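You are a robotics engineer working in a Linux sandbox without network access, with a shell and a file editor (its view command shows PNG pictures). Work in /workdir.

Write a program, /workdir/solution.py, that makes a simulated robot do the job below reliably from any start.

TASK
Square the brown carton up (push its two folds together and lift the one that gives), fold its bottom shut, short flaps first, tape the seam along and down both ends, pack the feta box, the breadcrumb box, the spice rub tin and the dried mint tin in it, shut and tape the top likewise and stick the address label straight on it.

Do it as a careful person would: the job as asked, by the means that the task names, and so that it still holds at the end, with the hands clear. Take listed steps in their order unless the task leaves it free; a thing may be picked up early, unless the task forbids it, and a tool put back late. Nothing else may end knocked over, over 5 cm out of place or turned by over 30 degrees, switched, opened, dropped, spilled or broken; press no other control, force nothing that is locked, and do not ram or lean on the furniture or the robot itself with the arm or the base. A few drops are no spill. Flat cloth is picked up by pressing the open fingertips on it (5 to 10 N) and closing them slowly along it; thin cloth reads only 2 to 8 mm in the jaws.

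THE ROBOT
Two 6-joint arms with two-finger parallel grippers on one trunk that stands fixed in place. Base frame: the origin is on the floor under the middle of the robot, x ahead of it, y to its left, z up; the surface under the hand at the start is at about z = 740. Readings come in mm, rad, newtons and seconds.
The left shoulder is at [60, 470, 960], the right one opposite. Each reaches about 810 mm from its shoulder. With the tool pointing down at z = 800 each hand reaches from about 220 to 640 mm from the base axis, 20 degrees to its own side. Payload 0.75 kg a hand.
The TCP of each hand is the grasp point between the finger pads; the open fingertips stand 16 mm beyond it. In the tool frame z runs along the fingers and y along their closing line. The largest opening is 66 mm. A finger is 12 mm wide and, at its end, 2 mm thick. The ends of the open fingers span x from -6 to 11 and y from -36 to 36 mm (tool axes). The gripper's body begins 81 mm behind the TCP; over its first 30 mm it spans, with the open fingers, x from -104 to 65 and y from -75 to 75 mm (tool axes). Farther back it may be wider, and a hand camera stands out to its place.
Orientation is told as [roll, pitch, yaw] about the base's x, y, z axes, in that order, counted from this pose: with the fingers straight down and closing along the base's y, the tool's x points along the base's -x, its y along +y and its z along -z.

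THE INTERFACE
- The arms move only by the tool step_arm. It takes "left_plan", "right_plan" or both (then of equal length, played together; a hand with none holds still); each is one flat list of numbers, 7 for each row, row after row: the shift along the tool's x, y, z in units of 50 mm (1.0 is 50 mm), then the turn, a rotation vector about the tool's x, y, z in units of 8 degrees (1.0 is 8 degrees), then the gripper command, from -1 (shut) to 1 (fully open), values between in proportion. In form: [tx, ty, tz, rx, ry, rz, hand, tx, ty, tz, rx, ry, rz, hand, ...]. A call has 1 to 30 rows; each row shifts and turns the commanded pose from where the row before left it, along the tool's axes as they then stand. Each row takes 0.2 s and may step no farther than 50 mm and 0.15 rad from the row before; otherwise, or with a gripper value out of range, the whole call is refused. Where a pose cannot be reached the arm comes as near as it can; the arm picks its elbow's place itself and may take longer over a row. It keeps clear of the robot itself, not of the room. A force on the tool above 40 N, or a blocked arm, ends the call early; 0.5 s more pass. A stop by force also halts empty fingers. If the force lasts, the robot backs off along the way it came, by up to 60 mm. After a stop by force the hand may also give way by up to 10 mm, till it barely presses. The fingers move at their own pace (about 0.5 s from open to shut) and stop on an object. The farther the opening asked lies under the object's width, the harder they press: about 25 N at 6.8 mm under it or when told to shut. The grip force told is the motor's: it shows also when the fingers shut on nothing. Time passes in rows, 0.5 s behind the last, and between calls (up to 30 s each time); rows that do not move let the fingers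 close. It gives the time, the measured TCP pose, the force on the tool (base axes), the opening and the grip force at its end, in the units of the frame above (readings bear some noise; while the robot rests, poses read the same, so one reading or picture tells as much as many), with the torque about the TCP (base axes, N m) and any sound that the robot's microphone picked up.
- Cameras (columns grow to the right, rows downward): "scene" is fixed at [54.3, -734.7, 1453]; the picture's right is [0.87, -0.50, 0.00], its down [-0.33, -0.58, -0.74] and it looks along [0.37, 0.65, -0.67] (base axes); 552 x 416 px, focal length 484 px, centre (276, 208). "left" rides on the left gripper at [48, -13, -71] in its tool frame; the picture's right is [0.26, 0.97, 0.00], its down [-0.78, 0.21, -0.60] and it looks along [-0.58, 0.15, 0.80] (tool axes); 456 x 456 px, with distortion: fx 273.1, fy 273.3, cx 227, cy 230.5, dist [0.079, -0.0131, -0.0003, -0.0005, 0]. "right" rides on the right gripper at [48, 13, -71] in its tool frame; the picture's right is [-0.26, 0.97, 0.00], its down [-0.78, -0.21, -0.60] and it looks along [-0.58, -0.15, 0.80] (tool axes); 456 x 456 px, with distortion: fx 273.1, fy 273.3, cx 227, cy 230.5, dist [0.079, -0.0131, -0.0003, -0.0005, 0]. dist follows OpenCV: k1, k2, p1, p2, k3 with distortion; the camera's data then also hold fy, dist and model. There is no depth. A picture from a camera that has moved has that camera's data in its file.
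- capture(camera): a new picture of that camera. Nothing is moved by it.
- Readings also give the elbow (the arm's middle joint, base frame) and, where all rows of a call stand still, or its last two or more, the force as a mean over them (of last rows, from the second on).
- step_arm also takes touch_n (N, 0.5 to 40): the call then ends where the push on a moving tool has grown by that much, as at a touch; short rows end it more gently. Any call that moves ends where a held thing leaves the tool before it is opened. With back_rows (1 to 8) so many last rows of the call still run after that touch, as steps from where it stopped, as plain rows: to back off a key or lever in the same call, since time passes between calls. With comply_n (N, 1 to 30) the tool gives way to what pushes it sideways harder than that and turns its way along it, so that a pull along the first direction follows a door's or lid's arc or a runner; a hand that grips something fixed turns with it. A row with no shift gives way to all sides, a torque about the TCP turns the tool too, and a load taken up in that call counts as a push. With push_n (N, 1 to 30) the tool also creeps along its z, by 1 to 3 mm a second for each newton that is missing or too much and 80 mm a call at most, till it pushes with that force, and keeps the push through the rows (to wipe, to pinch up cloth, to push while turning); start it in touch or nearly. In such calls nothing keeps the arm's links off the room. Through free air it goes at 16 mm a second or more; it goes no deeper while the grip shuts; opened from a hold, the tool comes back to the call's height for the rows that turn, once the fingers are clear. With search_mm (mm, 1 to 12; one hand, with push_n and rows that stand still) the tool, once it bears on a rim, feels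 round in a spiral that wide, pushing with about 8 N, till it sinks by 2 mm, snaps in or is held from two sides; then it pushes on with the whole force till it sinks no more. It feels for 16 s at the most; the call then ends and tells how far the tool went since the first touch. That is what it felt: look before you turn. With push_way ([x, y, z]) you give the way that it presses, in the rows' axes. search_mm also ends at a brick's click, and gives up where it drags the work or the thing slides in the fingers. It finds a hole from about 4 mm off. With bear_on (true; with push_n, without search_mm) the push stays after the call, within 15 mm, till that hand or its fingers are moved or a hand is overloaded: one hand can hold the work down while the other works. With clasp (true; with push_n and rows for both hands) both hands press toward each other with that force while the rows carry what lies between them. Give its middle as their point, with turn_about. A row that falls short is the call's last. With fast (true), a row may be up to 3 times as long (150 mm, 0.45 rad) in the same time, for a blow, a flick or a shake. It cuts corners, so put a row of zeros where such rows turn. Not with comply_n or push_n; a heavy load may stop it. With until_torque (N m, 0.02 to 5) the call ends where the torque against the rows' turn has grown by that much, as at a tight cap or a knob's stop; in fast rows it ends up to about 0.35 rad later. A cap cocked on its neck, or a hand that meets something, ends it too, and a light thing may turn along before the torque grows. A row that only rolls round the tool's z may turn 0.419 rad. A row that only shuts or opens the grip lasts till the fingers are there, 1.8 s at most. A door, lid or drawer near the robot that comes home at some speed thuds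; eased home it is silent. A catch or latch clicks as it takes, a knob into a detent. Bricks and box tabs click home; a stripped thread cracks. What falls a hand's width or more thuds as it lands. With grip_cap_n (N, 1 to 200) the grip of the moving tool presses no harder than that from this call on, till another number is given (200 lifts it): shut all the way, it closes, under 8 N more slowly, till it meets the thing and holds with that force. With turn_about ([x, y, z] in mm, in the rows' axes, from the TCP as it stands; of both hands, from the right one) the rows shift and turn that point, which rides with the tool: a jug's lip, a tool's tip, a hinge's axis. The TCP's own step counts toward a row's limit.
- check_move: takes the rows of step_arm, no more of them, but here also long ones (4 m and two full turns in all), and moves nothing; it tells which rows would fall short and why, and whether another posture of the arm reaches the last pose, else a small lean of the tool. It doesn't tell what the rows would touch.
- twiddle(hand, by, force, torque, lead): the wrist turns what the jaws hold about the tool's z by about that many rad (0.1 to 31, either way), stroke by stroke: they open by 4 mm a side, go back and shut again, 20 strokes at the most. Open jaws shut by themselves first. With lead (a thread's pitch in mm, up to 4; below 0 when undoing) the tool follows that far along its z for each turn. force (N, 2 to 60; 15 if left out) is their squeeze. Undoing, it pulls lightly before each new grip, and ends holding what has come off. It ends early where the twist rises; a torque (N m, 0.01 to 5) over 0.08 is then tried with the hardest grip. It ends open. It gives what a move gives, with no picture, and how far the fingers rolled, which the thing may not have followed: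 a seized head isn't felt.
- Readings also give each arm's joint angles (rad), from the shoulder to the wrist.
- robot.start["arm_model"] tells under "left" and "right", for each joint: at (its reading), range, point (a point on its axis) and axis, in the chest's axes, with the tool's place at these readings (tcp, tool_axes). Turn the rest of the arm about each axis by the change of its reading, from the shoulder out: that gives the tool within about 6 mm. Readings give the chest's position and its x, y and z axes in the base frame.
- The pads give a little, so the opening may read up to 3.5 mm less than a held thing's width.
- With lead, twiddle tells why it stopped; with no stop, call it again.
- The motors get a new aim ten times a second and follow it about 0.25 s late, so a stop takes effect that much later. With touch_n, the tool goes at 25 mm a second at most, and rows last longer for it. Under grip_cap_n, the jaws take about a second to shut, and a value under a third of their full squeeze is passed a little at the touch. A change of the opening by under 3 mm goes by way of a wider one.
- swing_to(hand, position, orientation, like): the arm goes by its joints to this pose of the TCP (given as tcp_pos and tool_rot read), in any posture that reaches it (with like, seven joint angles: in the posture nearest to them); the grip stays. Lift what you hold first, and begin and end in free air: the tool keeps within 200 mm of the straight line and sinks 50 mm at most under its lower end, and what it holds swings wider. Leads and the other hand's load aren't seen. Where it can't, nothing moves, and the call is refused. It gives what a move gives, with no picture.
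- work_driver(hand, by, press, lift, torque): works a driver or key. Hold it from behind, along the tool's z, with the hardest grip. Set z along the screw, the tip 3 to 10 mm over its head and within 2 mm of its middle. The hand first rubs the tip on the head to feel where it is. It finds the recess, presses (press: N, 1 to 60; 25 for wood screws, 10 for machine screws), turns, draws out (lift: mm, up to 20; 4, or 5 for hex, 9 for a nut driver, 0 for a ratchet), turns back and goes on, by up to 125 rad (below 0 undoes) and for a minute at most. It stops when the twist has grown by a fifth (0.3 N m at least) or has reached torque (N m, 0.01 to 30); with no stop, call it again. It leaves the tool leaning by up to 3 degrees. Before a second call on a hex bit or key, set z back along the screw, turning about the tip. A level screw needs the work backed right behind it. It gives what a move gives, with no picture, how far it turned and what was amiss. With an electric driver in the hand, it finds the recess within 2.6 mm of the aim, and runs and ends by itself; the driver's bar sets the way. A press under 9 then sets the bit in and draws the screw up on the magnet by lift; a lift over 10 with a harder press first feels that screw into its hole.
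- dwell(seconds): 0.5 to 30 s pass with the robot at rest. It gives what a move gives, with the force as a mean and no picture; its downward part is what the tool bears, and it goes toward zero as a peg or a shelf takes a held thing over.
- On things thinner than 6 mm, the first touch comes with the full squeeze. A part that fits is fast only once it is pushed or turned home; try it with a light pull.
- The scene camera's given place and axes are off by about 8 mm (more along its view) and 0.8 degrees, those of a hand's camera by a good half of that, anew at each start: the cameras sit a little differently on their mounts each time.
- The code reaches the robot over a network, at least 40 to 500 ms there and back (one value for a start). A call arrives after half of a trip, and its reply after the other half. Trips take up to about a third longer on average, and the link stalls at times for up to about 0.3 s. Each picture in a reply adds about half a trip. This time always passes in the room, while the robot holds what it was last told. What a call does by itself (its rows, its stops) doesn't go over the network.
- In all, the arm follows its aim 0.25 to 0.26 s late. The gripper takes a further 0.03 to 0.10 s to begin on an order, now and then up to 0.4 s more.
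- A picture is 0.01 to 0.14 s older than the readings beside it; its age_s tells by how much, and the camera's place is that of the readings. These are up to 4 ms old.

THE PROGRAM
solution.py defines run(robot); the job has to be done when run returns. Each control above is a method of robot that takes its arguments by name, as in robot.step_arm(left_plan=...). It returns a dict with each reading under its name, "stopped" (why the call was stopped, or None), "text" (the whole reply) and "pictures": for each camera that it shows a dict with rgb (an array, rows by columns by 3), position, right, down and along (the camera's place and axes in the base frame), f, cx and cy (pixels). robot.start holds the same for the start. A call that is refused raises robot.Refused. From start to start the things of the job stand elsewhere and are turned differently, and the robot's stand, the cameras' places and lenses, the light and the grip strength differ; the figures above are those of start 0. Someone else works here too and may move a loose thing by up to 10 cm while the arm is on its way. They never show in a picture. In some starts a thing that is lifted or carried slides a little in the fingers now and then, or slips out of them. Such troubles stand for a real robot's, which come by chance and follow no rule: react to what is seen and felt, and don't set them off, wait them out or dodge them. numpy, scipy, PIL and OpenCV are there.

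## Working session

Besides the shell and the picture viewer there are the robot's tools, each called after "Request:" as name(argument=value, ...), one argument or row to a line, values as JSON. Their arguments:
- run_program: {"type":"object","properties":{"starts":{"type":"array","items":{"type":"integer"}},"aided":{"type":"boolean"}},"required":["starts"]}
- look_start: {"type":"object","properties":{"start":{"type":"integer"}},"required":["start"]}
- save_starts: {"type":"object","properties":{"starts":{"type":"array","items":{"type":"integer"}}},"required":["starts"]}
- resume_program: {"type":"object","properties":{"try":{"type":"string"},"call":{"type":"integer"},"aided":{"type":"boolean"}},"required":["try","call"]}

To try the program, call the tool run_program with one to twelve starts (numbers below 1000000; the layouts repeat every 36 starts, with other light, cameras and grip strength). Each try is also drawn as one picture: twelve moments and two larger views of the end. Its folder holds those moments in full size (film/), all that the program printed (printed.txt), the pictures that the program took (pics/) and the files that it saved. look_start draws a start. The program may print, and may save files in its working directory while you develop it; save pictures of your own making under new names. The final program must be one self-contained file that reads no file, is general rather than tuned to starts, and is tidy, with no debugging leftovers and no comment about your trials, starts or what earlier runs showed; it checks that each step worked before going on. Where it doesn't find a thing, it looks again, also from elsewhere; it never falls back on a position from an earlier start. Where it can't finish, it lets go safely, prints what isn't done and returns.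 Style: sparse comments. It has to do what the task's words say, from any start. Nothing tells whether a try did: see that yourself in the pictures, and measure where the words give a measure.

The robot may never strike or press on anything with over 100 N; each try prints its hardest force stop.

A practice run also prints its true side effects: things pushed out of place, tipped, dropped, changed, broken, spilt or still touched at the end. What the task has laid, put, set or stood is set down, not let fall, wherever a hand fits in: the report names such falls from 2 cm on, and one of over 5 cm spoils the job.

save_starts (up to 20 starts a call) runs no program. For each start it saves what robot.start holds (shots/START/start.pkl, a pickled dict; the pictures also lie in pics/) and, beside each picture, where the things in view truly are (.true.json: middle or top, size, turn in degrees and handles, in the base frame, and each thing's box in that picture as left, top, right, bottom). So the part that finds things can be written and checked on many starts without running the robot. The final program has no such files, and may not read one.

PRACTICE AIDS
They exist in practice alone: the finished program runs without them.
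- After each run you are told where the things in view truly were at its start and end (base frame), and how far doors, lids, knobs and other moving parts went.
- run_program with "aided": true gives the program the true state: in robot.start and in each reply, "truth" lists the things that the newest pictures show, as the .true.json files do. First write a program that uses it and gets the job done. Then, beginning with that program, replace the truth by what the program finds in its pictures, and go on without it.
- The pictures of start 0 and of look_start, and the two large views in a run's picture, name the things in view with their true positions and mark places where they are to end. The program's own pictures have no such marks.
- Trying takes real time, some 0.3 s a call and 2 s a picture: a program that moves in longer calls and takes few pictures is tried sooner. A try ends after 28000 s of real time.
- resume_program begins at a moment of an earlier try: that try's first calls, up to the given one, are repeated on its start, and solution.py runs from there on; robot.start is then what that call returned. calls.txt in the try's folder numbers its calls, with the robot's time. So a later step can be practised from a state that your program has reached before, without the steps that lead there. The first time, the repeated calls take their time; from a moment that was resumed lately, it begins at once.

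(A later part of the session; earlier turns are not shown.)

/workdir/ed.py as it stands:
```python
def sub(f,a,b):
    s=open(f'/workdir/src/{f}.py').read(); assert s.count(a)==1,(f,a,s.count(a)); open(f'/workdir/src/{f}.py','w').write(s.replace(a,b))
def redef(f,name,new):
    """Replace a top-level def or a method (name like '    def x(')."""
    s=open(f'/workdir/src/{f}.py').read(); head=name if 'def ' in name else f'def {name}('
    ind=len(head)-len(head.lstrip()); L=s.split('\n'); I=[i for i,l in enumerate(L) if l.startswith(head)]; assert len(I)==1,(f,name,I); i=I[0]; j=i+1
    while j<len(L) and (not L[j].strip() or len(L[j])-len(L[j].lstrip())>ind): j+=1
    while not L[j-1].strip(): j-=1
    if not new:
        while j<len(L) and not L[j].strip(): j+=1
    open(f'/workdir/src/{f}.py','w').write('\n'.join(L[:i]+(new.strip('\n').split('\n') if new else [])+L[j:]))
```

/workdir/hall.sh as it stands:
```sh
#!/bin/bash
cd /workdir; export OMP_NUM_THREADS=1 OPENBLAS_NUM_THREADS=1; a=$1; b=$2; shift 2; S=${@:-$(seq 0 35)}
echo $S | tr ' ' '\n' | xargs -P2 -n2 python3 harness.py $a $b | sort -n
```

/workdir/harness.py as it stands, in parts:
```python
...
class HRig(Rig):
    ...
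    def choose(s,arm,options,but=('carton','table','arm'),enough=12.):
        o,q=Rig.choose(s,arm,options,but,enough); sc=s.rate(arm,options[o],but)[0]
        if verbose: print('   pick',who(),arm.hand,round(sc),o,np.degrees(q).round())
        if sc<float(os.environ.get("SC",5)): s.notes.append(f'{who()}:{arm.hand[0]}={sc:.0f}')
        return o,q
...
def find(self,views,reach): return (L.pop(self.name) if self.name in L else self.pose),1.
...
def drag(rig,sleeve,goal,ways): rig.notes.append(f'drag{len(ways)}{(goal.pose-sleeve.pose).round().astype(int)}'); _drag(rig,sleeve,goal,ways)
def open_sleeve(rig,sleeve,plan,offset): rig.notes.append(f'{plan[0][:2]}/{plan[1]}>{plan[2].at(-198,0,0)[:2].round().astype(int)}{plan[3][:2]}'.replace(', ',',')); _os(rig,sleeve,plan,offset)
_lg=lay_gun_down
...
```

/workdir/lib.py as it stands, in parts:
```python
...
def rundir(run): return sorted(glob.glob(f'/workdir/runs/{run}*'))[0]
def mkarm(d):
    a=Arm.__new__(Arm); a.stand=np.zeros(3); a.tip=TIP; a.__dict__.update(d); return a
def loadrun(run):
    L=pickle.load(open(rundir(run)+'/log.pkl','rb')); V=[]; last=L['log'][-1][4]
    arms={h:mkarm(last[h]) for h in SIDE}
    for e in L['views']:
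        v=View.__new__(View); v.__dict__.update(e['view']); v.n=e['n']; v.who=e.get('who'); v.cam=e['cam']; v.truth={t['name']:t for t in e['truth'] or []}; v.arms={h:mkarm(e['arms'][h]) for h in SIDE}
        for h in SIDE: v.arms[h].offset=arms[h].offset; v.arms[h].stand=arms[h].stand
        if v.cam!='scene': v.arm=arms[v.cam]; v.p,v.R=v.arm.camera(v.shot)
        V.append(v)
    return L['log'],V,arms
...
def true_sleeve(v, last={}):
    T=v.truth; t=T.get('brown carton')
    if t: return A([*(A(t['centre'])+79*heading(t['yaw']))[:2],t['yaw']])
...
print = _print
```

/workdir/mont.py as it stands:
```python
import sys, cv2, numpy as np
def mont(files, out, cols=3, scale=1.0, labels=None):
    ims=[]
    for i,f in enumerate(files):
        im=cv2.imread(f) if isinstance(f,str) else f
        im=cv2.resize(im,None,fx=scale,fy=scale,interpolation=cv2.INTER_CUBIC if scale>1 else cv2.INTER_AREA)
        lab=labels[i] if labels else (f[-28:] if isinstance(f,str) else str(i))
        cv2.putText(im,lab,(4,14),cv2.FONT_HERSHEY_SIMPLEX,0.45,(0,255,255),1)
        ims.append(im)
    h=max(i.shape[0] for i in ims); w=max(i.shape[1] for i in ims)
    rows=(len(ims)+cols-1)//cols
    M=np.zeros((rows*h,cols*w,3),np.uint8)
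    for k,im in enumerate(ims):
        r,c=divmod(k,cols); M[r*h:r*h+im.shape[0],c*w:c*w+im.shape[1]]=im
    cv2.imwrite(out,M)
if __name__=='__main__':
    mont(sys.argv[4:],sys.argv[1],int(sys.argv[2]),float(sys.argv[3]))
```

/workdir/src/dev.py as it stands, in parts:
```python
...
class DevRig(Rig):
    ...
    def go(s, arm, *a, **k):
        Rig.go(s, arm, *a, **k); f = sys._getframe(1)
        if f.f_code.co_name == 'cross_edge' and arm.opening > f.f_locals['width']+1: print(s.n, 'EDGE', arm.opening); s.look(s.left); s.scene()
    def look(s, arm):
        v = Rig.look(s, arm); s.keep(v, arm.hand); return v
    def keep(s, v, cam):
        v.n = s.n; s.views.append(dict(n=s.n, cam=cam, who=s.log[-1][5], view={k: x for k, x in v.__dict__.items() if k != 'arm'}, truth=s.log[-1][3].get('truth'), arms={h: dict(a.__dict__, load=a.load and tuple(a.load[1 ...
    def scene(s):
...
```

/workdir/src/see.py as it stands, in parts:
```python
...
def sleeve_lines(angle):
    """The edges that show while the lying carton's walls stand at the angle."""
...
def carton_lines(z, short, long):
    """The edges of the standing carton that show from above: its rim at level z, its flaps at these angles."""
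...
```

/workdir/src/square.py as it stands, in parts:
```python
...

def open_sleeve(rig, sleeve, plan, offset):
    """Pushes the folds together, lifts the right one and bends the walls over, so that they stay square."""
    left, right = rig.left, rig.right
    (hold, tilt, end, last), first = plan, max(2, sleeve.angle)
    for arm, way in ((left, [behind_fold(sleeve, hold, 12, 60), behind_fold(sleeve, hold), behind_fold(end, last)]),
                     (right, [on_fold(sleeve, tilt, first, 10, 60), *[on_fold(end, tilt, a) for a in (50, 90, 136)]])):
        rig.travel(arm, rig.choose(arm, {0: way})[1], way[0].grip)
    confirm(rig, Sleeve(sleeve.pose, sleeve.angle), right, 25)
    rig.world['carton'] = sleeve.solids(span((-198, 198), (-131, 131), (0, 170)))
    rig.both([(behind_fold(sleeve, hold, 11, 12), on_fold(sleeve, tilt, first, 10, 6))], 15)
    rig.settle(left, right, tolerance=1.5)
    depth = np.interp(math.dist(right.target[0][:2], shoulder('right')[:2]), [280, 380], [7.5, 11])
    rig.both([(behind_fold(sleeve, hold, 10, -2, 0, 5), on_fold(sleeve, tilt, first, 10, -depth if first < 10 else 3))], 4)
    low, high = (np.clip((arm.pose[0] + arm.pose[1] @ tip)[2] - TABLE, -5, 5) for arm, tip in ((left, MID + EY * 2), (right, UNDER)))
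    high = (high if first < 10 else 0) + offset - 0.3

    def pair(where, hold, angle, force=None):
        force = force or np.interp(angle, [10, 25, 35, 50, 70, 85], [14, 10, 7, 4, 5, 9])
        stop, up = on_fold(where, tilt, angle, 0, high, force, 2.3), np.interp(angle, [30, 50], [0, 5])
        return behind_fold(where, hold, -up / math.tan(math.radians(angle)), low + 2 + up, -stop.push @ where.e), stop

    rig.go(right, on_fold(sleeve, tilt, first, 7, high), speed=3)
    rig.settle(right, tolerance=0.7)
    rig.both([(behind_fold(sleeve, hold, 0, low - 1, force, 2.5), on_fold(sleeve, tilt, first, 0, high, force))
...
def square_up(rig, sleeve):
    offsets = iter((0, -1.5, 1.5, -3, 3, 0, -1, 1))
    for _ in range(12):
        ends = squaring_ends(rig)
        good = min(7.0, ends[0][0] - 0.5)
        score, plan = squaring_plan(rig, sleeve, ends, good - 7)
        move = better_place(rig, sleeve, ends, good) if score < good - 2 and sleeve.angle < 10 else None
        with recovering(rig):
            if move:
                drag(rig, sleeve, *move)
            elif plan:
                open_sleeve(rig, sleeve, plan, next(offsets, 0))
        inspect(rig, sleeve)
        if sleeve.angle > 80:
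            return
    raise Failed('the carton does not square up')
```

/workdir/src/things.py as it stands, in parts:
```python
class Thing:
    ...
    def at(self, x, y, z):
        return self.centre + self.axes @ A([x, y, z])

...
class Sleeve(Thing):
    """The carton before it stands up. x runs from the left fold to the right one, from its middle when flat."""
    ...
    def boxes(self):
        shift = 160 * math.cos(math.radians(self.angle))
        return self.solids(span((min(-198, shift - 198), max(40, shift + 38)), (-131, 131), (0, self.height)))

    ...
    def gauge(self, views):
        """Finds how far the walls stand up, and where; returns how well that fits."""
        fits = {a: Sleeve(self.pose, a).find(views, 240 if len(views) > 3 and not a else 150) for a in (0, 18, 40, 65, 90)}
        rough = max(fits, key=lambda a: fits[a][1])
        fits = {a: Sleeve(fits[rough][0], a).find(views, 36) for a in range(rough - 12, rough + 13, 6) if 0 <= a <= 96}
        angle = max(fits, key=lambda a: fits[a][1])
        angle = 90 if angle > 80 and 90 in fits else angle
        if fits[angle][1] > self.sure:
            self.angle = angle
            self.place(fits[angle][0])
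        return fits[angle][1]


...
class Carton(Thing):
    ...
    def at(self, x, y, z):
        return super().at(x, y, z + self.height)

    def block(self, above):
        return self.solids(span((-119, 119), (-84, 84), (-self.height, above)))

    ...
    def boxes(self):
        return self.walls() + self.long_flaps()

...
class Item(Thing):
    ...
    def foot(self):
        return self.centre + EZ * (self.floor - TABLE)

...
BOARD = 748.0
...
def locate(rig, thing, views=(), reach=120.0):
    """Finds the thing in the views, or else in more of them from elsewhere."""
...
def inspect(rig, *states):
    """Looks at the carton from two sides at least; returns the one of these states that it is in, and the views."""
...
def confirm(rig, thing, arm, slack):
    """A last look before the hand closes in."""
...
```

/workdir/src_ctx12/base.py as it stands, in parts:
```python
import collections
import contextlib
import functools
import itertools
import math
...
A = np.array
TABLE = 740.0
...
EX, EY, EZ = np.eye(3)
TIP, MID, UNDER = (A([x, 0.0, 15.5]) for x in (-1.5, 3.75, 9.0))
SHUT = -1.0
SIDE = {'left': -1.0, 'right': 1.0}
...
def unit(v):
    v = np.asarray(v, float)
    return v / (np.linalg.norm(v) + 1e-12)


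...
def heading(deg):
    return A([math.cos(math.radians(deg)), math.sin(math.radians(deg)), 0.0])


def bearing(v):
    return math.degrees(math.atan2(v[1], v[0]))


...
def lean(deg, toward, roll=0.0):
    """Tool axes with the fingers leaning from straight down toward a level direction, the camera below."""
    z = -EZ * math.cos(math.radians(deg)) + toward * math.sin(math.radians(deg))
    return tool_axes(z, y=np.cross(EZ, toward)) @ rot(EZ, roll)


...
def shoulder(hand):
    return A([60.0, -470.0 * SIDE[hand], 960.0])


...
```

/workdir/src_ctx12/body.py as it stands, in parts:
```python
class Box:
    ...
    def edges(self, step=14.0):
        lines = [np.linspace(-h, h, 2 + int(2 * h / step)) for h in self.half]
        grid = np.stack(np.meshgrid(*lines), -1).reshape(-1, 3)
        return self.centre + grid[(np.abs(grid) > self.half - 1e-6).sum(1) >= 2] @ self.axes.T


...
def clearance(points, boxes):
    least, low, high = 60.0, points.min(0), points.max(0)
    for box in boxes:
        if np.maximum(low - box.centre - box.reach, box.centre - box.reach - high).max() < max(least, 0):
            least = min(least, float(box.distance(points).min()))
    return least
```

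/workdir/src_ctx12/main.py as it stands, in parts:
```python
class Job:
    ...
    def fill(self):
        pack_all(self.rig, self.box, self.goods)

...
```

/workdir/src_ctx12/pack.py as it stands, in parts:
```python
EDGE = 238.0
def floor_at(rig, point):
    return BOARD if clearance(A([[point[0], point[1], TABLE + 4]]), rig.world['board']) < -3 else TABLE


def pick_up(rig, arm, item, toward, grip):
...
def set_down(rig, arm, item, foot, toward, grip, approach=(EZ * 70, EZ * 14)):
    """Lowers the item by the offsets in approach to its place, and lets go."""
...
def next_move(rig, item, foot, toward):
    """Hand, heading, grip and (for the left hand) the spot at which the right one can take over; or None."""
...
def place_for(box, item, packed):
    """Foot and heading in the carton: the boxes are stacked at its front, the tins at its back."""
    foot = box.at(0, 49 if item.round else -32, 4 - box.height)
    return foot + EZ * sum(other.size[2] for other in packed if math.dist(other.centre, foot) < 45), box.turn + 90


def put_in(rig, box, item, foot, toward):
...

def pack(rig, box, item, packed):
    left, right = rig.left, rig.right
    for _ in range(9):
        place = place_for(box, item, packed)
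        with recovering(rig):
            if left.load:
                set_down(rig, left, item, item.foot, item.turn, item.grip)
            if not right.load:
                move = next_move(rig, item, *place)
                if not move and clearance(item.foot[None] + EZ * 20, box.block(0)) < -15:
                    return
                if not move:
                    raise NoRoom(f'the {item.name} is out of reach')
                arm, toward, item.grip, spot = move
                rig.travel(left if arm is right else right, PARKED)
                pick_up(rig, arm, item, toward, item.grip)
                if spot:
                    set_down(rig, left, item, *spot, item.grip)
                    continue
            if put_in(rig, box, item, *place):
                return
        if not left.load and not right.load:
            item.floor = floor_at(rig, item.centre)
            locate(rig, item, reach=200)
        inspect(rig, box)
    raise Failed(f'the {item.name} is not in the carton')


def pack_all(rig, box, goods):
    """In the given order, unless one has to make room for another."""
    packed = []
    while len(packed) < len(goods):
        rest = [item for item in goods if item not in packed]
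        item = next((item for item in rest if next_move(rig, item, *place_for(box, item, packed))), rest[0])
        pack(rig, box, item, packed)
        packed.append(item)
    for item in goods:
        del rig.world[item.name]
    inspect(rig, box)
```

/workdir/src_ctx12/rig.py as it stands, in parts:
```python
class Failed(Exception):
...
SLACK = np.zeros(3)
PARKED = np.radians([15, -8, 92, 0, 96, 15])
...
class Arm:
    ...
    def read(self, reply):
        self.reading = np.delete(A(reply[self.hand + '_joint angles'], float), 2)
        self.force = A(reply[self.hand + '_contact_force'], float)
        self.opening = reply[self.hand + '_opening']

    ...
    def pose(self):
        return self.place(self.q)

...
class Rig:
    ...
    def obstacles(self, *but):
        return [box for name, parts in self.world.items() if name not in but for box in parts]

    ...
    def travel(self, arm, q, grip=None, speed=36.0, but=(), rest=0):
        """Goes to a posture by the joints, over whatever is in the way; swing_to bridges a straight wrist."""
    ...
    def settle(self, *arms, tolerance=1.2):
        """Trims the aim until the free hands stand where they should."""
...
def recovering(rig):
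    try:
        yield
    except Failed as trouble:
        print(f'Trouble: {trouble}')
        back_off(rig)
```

View /workdir/v/a.png

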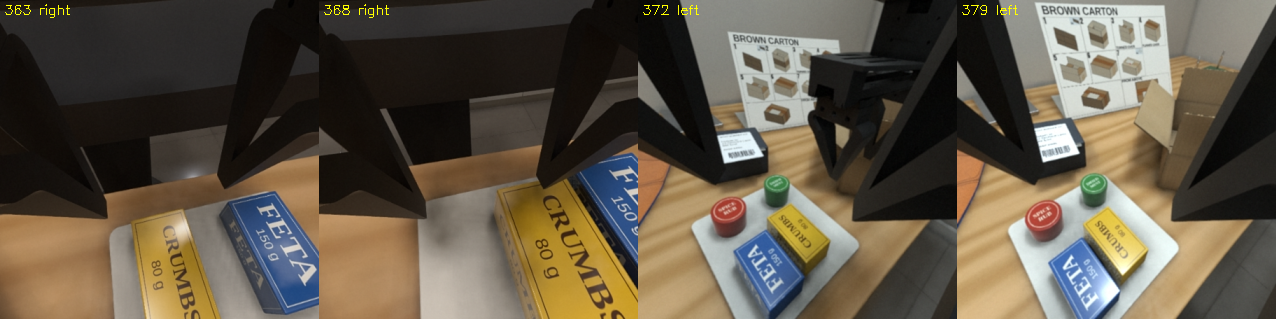

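```bash
cd /workdir; cat > /tmp/e5.py <<'E'
from ed import *
redef('pack','pack','''def pack(rig, box, item, packed):
    """Tells whether the item has got into the carton."""
    left, right = rig.left, rig.right
    for _ in range(8):
        place = place_for(box, item, packed)
        with recovering(rig):
            if left.load:
                set_down(rig, left, item, item.foot, item.turn, item.grip)
            if not right.load:
                move = next_move(rig, item, *place)
                if not move:
                    return clearance(item.foot[None] + EZ * 20, box.block(0)) < -15
                arm, toward, item.grip, spot = move
                rig.travel(left if arm is right else right, PARKED)
                pick_up(rig, arm, item, toward, item.grip)
                if spot:
                    set_down(rig, left, item, *spot, item.grip)
                    continue
            if put_in(rig, box, item, *place):
                return True
        if not left.load and not right.load:
            item.floor = floor_at(rig, item.centre)
            locate(rig, item, reach=200)
        inspect(rig, box)
    raise Failed(f'the {item.name} is not in the carton')


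def slide(rig, item, shift):
    """Drags the item with the fingertips on its top."""
    top, ahead = item.foot + EZ * item.size[2] - unit(shift) * 10, unit(shift)
    arm, other = (rig.left, rig.right) if top[1] > 0 else (rig.right, rig.left)
    points = (top + EZ * 45, SLACK), (top, -EZ * 9), (top + shift, ahead * 3 - EZ * 9), (top + shift + EZ * 45, SLACK)
    ways = {(k, h): [at(p, lean(k, heading(bearing(top - shoulder(arm.hand)) + h)), SHUT, push, UNDER) for p, push in points]
            for k in (5, 18, 30) for h in (0, 30, -30, 60, -60)}
    pick, q = rig.choose(arm, ways, (item.name, 'arm'))
    rig.travel(other, PARKED)
    rig.travel(arm, q, SHUT)
    rig.settle(arm, tolerance=2.0)
    rig.go(arm, *ways[pick][1:], speed=6)


def make_room(rig, box, rest, packed):
    """Slides one of the goods to where a hand can take it."""
    for length, item, way in itertools.product((25, 45, 70), rest, (90, -90, 0, 180, 45, -45, 135, -135)):
        shift, there = heading(item.turn + way) * length, copy.copy(item)
        there.place(item.pose + shift)
        path = item.boxes()[0].edges() + np.linspace(0, 1, 5)[:, None, None] * shift
        room = [clearance(points, rig.obstacles(item.name, 'board')) for points in path]
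        level = floor_at(rig, there.centre + unit(shift) * 15) == item.floor and path[..., 0].min() > EDGE
        if level and min(room) > min(room[0], 6) - 1 and next_move(rig, there, *place_for(box, item, packed)):
            with recovering(rig):
                slide(rig, item, shift)
            break
    for item in rest:
        locate(rig, item)
''')
redef('pack','pack_all','''def pack_all(rig, box, goods):
    """In the given order, unless one has to make room for another."""
    packed, rest = [], list(goods)
    for _ in range(12):
        item = next((item for item in rest if next_move(rig, item, *place_for(box, item, packed))), None)
        if item is None:
            make_room(rig, box, rest, packed)
        elif pack(rig, box, item, packed):
            packed.append(item)
            rest.remove(item)
        if not rest:
            for item in goods:
                del rig.world[item.name]
            inspect(rig, box)
            return
    raise Failed(f'the {rest[0].name} is out of reach')
''')
sub('base','import contextlib\n','import contextlib\nimport copy\n')
sub('things',"for a in range(rough - 12, rough + 13, 6) if 0 <= a <= 96}","for a in range(rough - 12, rough + 13, 6) if a == 0 or 12 <= a <= 96}")
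sub('square','''    confirm(rig, Sleeve(sleeve.pose, sleeve.angle), right, 25)
''','''    view = rig.look(right)
    here, elsewhere = (sleeve.find([view], reach)[1] for reach in (16, 130))
    if elsewhere > max(here + 0.06, sleeve.sure):
        raise Failed('the carton has been moved')
''')
sub('square',"def open_sleeve(rig, sleeve, plan, offset):","def open_sleeve(rig, sleeve, plan, offsets):")
sub('square','''    low, high = (np.clip((arm.pose[0] + arm.pose[1] @ tip)[2] - TABLE, -5, 5) for arm, tip in ((left, MID + EY * 2), (right, UNDER)))
    high = (high if first < 10 else 0) + offset - 0.3
''','''    low, high = (max(-5, (arm.pose[0] + arm.pose[1] @ tip)[2] - TABLE) for arm, tip in ((left, MID + EY * 2), (right, UNDER)))
    if max(low, high * (first < 10)) > 6:
        raise Failed('a hand has come down on the carton')
    high = high * (first < 10) + next(offsets) - 0.3
''')
sub('square',"open_sleeve(rig, sleeve, plan, next(offsets, 0))","open_sleeve(rig, sleeve, plan, offsets)")
sub('square',"offsets = iter((0, -1.5, 1.5, -3, 3, 0, -1, 1))","offsets = itertools.cycle((0, -1.2, 1.2, 0, -2.4, 2.4))")
E
python3 /tmp/e5.py; cat > x_room.py <<'E'
_pa=pack_all; _sl=slide; dice=np.random.default_rng(int(sys.argv[3])+int(os.environ.get('SEED',0)))
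def slide(rig,item,shift): _sl(rig,item,shift); item.place(item.pose+shift); rig.notes.append(f'slide {item.name[:4]}{shift[:2].round()}')
def pack_all(rig,box,goods):
    it=goods[dice.integers(4)] if dice.random()<.3 else goods[dice.integers(2)]; p=it.pose.copy(); best=None
    for _ in range(400):
        d=heading(dice.uniform(0,360))*dice.uniform(25,100); it.place(p+d+[0,0,dice.uniform(-10,10)*(dice.random()<.3)]); P=it.boxes()[0].edges()
        c=clearance(P,rig.obstacles(it.name,'board'))
        if 2<c<12 and floor_at(rig,it.centre)==BOARD and P[:,0].min()>240: break
    else: it.place(p); d*=0
    rig.world[it.name]=it.boxes(); rig.notes.append(f'moved {it.name[:4]}{d[:2].round()} c={c:.0f}'); _pa(rig,box,goods)
E
X=x_room.py ./hall.sh 6 7 | cut -c1-200
```

```text
0 ok t=725 p=50 cpu=15 moved brea[ 67. -55.] c=7 slide:r=-1 slide brea[-33.  31.] slide:r:breadc=0
1 ok t=714 p=49 cpu=7 moved feta[ 5. 34.] c=6 set_down:r=2
2 ok t=712 p=49 cpu=10 moved feta[11. 27.] c=12 set_down:r=2
3 ok t=729 p=51 cpu=9 moved feta[-11. -31.] c=5 set_down:r=2
4 ok t=730 p=51 cpu=9 moved brea[31. -5.] c=9 set_down:r=2
5 ok t=731 p=51 cpu=12 moved brea[-38.  29.] c=9 slide feta[-1. 25.] set_down:r=4 slide:l:feta b=0
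6 ok t=729 p=51 cpu=12 moved brea[-36.  39.] c=7 slide feta[ 0. 25.] set_down:r=4 slide:l:feta b=0
7 ok t=733 p=51 cpu=13 moved feta[-31.  37.] c=5 slide feta[  2. -25.] set_down:r=4 slide:l:feta b=0
8 ok t=714 p=51 cpu=13 moved feta[-32.  34.] c=3 slide feta[24. -6.] set_down:r=4 slide:l:feta b=0
9 ok t=738 p=53 cpu=14 moved brea[ 6. 35.] c=10 slide brea[  4. -25.] set_down:r=4 slide:l:breadc=0
10 ok t=723 p=51 cpu=13 moved feta[25. 36.] c=10 slide feta[  1. -25.] set_down:r=4 slide:l:feta b=0
11 ok t=725 p=51 cpu=13 moved feta[35. 48.] c=8 set_down:r=4
12 ok t=733 p=51 cpu=10 moved drie[46. 53.] c=5 set_down:r=2
13 ok t=719 p=49 cpu=7 moved drie[ 60. -49.] c=3 set_down:r=2
14 ok t=724 p=51 cpu=13 moved brea[ 45. -24.] c=12 slide feta[  3. -25.] set_down:r=4 slide:l:feta b=0
15 ok t=754 p=55 cpu=16 moved feta[ 29. -22.] c=10 slide brea[ -1. -25.] set_down:r=4 slide:l:breadc=0
16 ok t=745 p=55 cpu=21 moved brea[-36.  28.] c=6 slide feta[-25.  -1.] set_down:r=2 slide:l:feta b=0
17 ok t=735 p=51 cpu=9 moved feta[ 61. -18.] c=10 set_down:r=2
18 ok t=708 p=49 cpu=10 moved feta[ 37. -29.] c=10 set_down:r=4
19 ok t=729 p=51 cpu=9 moved brea[-33.  23.] c=11 slide feta[-25.  -3.] set_down:r=4 slide:l:feta b=0
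20 ok t=720 p=49 cpu=7 moved brea[-29. -35.] c=5 set_down:r=2
21 ok t=733 p=51 cpu=12 moved brea[18. 39.] c=5 slide feta[-1. 25.] set_down:r=4 slide:l:feta b=0
22 ok t=719 p=49 cpu=7 moved brea[ 37. -52.] c=9 set_down:r=2
23 ok t=729 p=51 cpu=11 moved feta[-42.   2.] c=5 slide feta[24.  6.] set_down:r=4 slide:l:feta b=0
24 ok t=715 p=49 cpu=8 moved brea[40.  9.] c=2 set_down:r=4
25 ok t=724 p=51 cpu=11 moved feta[-37. -27.] c=9 slide feta[25. -1.] set_down:r=4 slide:l:feta b=0
26 ok t=729 p=51 cpu=14 moved brea[-13. -41.] c=2 slide brea[ 1. 25.] slide:l:breadc=0
27 ok t=717 p=49 cpu=7 moved feta[-34. -34.] c=4 set_down:r=2
28 ok t=712 p=49 cpu=9 moved feta[ 55. -66.] c=8 set_down:r=2 set_down:r=2
29 ok t=725 p=52 cpu=15 moved brea[  4. -54.] c=9 slide:r=1 slide brea[-17.  19.] slide:r:breadc=0
30 ok t=708 p=49 cpu=10 moved drie[38. -4.] c=2 set_down:r=-1
31 ok t=728 p=51 cpu=13 moved feta[-31.  13.] c=12 slide feta[25. -2.] set_down:r=4 slide:l:feta b=0
32 ok t=715 p=49 cpu=7 moved drie[-35.  34.] c=5 set_down:r=2
33 ok t=722 p=49 cpu=7 moved brea[16. 27.] c=11 set_down:r=2
34 ok t=740 p=53 cpu=12 moved feta[-31. -45.] c=4 slide brea[  3. -25.] set_down:r=4 slide:l:breadc=0
35 ok t=682 p=47 cpu=10 moved drie[ 23. -36.] c=7 set_down:r=4
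```

```bash
cd /workdir; python3 - <<'E'
from lib import *
log,V,arms=loadrun('067_start78')
for v in V[::20]:
    im=cv2.imread(f'runs/067_start78/pics/{v.n:03d}_{v.cam}.png'); print(v.n,v.cam,None if im is None else np.abs(im[...,::-1].astype(int)-v.rgb).max())
E
cat > /tmp/e6.py <<'E'
from ed import *
sub('dev',"view={k: x for k, x in v.__dict__.items() if k != 'arm'}","view={k: x for k, x in v.__dict__.items() if k not in ('arm', 'rgb')}")
s=open('lib.py').read()
s=s.replace("v.n=e['n'];","v.n=e['n']; v.rgb=e['view']['rgb'] if 'rgb' in e['view'] else cv2.imread(f\"{rundir(run)}/pics/{v.n:03d}_{e['cam']}.png\")[...,::-1].copy();")
open('lib.py','w').write(s)
E
python3 /tmp/e6.py; cat t_survey.py; python3 t_survey.py 2>&1 | tail -14 | cut -c1-220
```

```text
4 left 0
81 left None
211 scene None
367 right None
529 left None
exec(open('/workdir/lib.py').read())
for d in sys.argv[1:]:
    log,V,arms=loadrun(d); V=[v for v in V if v.who[0] in ('calibrate','survey')]; T={}
    for v in V: T.update(v.truth)
    out=d+' '; t0=time.time()
    for thing,reach in [(Item(*g),280) for g in GOODS]+[(Label(),220),(Gun(),260)]:
        pose,sc=thing.find(V,reach); t=T.get({'tape gun':'red tape gun'}.get(thing.name,thing.name))
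        if pose is None or t is None: out+=f'{thing.name[:4]} none '; continue
        e=pose-A([*t['centre'][:2],t['yaw']+90*(t['size'][0]<t['size'][1])]); out+=f'{thing.name[:4]} {sc:.2f} {e[0]:.0f},{e[1]:.0f},{wrap(e[2],thing.period)*bool(thing.half):.0f} | '
    print(out,len(leaflet_boxes(V)),f'{time.time()-t0:.0f}s',flush=True)[ WARN:0@0.433] global loadsave.cpp:275 findDecoder imread_('runs/067_start78/pics/081_left.png'): can't open/read file: check file path/integrity
[ WARN:0@0.433] global loadsave.cpp:275 findDecoder imread_('runs/067_start78/pics/211_scene.png'): can't open/read file: check file path/integrity
[ WARN:0@0.433] global loadsave.cpp:275 findDecoder imread_('runs/067_start78/pics/367_right.png'): can't open/read file: check file path/integrity
[ WARN:0@0.433] global loadsave.cpp:275 findDecoder imread_('runs/067_start78/pics/529_left.png'): can't open/read file: check file path/integrity
```

```bash
cd /workdir; ls runs/067_start78/pics | grep png | tr '\n' ' ' | cut -c1-1200; python3 - <<'E'
from lib import *
log,V,arms=loadrun('067_start78'); print(len(V)); print([(v.n,v.cam[0]) for v in V][:40])
E
grep -c . runs/067_start78/calls.txt; grep capture runs/067_start78/calls.txt | head -24 | tr '\n' ';'
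```

```text
000_left.png 000_right.png 000_scene.png 004_left.png 007_left.png 009_left.png 011_left.png 014_left.png 016_left.png 019_right.png 021_right.png 024_right.png 026_right.png 029_right.png 031_right.png 034_right.png 036_right.png 038_right.png 039_scene.png 042_right.png 046_right.png 061_right.png 067_right.png 100_left.png 101_right.png 104_right.png 105_scene.png 122_left.png 123_right.png 124_scene.png 157_left.png 158_right.png 171_left.png 173_right.png 174_scene.png 182_right.png 188_right.png 197_left.png 234_right.png 239_left.png 240_right.png 242_left.png 244_right.png 245_scene.png 262_left.png 263_right.png 277_left.png 278_right.png 279_scene.png 282_left.png 287_left.png 299_right.png 304_right.png 324_right.png 327_left.png 330_left.png 341_right.png 347_right.png 366_right.png 369_left.png 373_left.png 386_right.png 391_right.png 408_right.png 411_left.png 416_left.png 430_right.png 435_right.png 452_right.png 456_left.png 457_right.png 458_scene.png 490_left.png 491_right.png 509_left.png 510_right.png 511_scene.png 519_right.png 523_right.png 535_left.png 569_right.png 573_left.png 574_right.png 576_left.png 578_right.png 579_scene.png 582_left.png 589_right.png
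89
[(4, 'l'), (6, 'l'), (8, 'l'), (10, 'l'), (12, 'l'), (14, 'l'), (16, 'r'), (18, 'r'), (20, 'r'), (22, 'r'), (24, 'r'), (26, 'r'), (28, 'r'), (30, 'r'), (32, 'r'), (33, 's'), (35, 'r'), (39, 'r'), (51, 'r'), (55, 'r'), (81, 'l'), (82, 'r'), (84, 'r'), (85, 's'), (100, 'l'), (101, 'r'), (102, 's'), (131, 'l'), (132, 'r'), (144, 'l'), (145, 'r'), (146, 's'), (154, 'r'), (159, 'r'), (167, 'l'), (201, 'r'), (205, 'l'), (206, 'r'), (208, 'l'), (210, 'r')]
565
4 3.9 s capture;6 7.0 s capture;8 9.0 s capture;10 11.6 s capture;12 15.2 s capture;14 19.5 s capture;16 23.4 s capture;18 26.3 s capture;20 28.5 s capture;22 31.6 s capture;24 37.7 s capture;26 40.4 s capture;28 46.6 s capture;30 49.1 s capture;32 51.3 s capture;33 74.0 s capture;35 80.6 s capture;39 84.2 s capture;51 102.0 s capture;55 117.8 s capture;81 215.9 s capture;82 216.3 s capture;84 222.8 s capture;85 227.4 s capture;
```

```bash
cd /workdir; python3 - <<'E'
s=open('lib.py').read()
s=s.replace("""cv2.imread(f"{rundir(run)}/pics/{v.n:03d}_{e['cam']}.png")[...,::-1].copy();""","cv2.imread(files[len(V)])[...,::-1].copy();")
s=s.replace("    arms={h:mkarm(last[h]) for h in SIDE}\n","    arms={h:mkarm(last[h]) for h in SIDE}; files=sorted(glob.glob(rundir(run)+'/pics/*.png'),key=lambda f:int(os.path.basename(f).split('_')[0])); files=[f for f in files if '/000_' not in f][-len(L['views']):]\n")
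open('lib.py','w').write(s)
E
cat > t_q.py <<'E'
from lib import *
old=dict(globals()); exec(open('src_ctx12/see.py').read(),old)
for run in ('067_start78','067_start72'):
    log,V,arms=loadrun(run); W=[v for v in V if v.who==['inspect']]
    for a,b in list(zip(W,W[1:])):
        if b.n-a.n<3 and b.n<330:
            k=b.n
            if 'brown carton front top flap' in b.truth and b.truth['brown carton front top flap']['centre'][2]<750 and k<170: lines,g=sleeve_lines(0),true_sleeve(b) if true_sleeve(b) is not None else A([400,-280,-90.])
            else: lines,g=carton_lines(TABLE+177.5,[0,0],[0,0]),A([390,-215,-52.])
            r=[f([a,b],lines,g,(60,60,14)) for f in (old['fit_edges'],fit_edges)]
            print(run,k,*[f'{p.round(1)} {s:.3f}' for p,s in r])
E
python3 t_q.py; sed -i 's/def open_sleeve(rig,sleeve,plan,offset)/def open_sleeve(rig,sleeve,plan,offset)/' harness.py; ./mk.sh 'LAST=10'
```

```text
067_start78 82 [ 413.8 -241.   -68.2] 0.089 [ 413.8 -241.   -68.2] 0.089
067_start78 84 [ 361.9 -236.9  -51. ] 0.104 [ 361.9 -236.9  -51. ] 0.104
067_start78 101 [ 394.9 -215.9  -51.2] 0.335 [ 394.9 -215.9  -51.2] 0.335
067_start78 132 [ 395.6 -215.   -51.1] 0.265 [ 395.9 -215.1  -51. ] 0.266
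067_start78 145 [ 386.  -240.1  -48.7] 0.091 [ 386.  -240.1  -48.7] 0.091
067_start78 206 [ 367.9 -214.4  -45.8] 0.082 [ 367.9 -214.4  -45.8] 0.082
067_start78 228 [ 388.1 -246.4  -50.4] 0.091 [ 388.1 -246.4  -50.4] 0.091
067_start78 242 [ 380.9 -247.1  -40.4] 0.094 [ 380.9 -247.1  -40.4] 0.094
067_start72 69 [ 353.8 -249.2  -37.2] 0.075 [ 353.8 -249.2  -37.2] 0.075
067_start72 79 [ 392.8 -290.2  -99.6] 0.250 [ 392.8 -290.2  -99.6] 0.250
067_start72 109 [ 418.  -257.5  -65.5] 0.064 [ 418.  -257.5  -65.5] 0.064
067_start72 137 [ 416.2 -256.8  -65.6] 0.065 [ 416.2 -256.8  -65.6] 0.065
067_start72 146 [ 382.4 -324.   -93.1] 0.246 [ 382.4 -324.   -93.1] 0.246
067_start72 168 [ 378.3 -339.1  -89.6] 0.233 [ 378.3 -339.1  -89.6] 0.232
067_start72 198 [ 399.8 -233.5  -60.7] 0.075 [ 399.8 -233.5  -60.7] 0.075
067_start72 200 [ 363.9 -234.   -39.4] 0.082 [ 363.9 -234.   -39.4] 0.082
067_start72 217 [ 393.  -214.9  -51.5] 0.340 [ 393.  -214.9  -51.5] 0.340
067_start72 254 [ 391.1 -214.9  -51.6] 0.259 [ 391.1 -214.9  -51.6] 0.259
067_start72 268 [ 379.4 -238.6  -47.6] 0.096 [ 379.4 -238.6  -47.6] 0.096
067_start72 323 [ 331.8 -230.2  -52.3] 0.105 [ 331.8 -230.2  -52.3] 0.105
```

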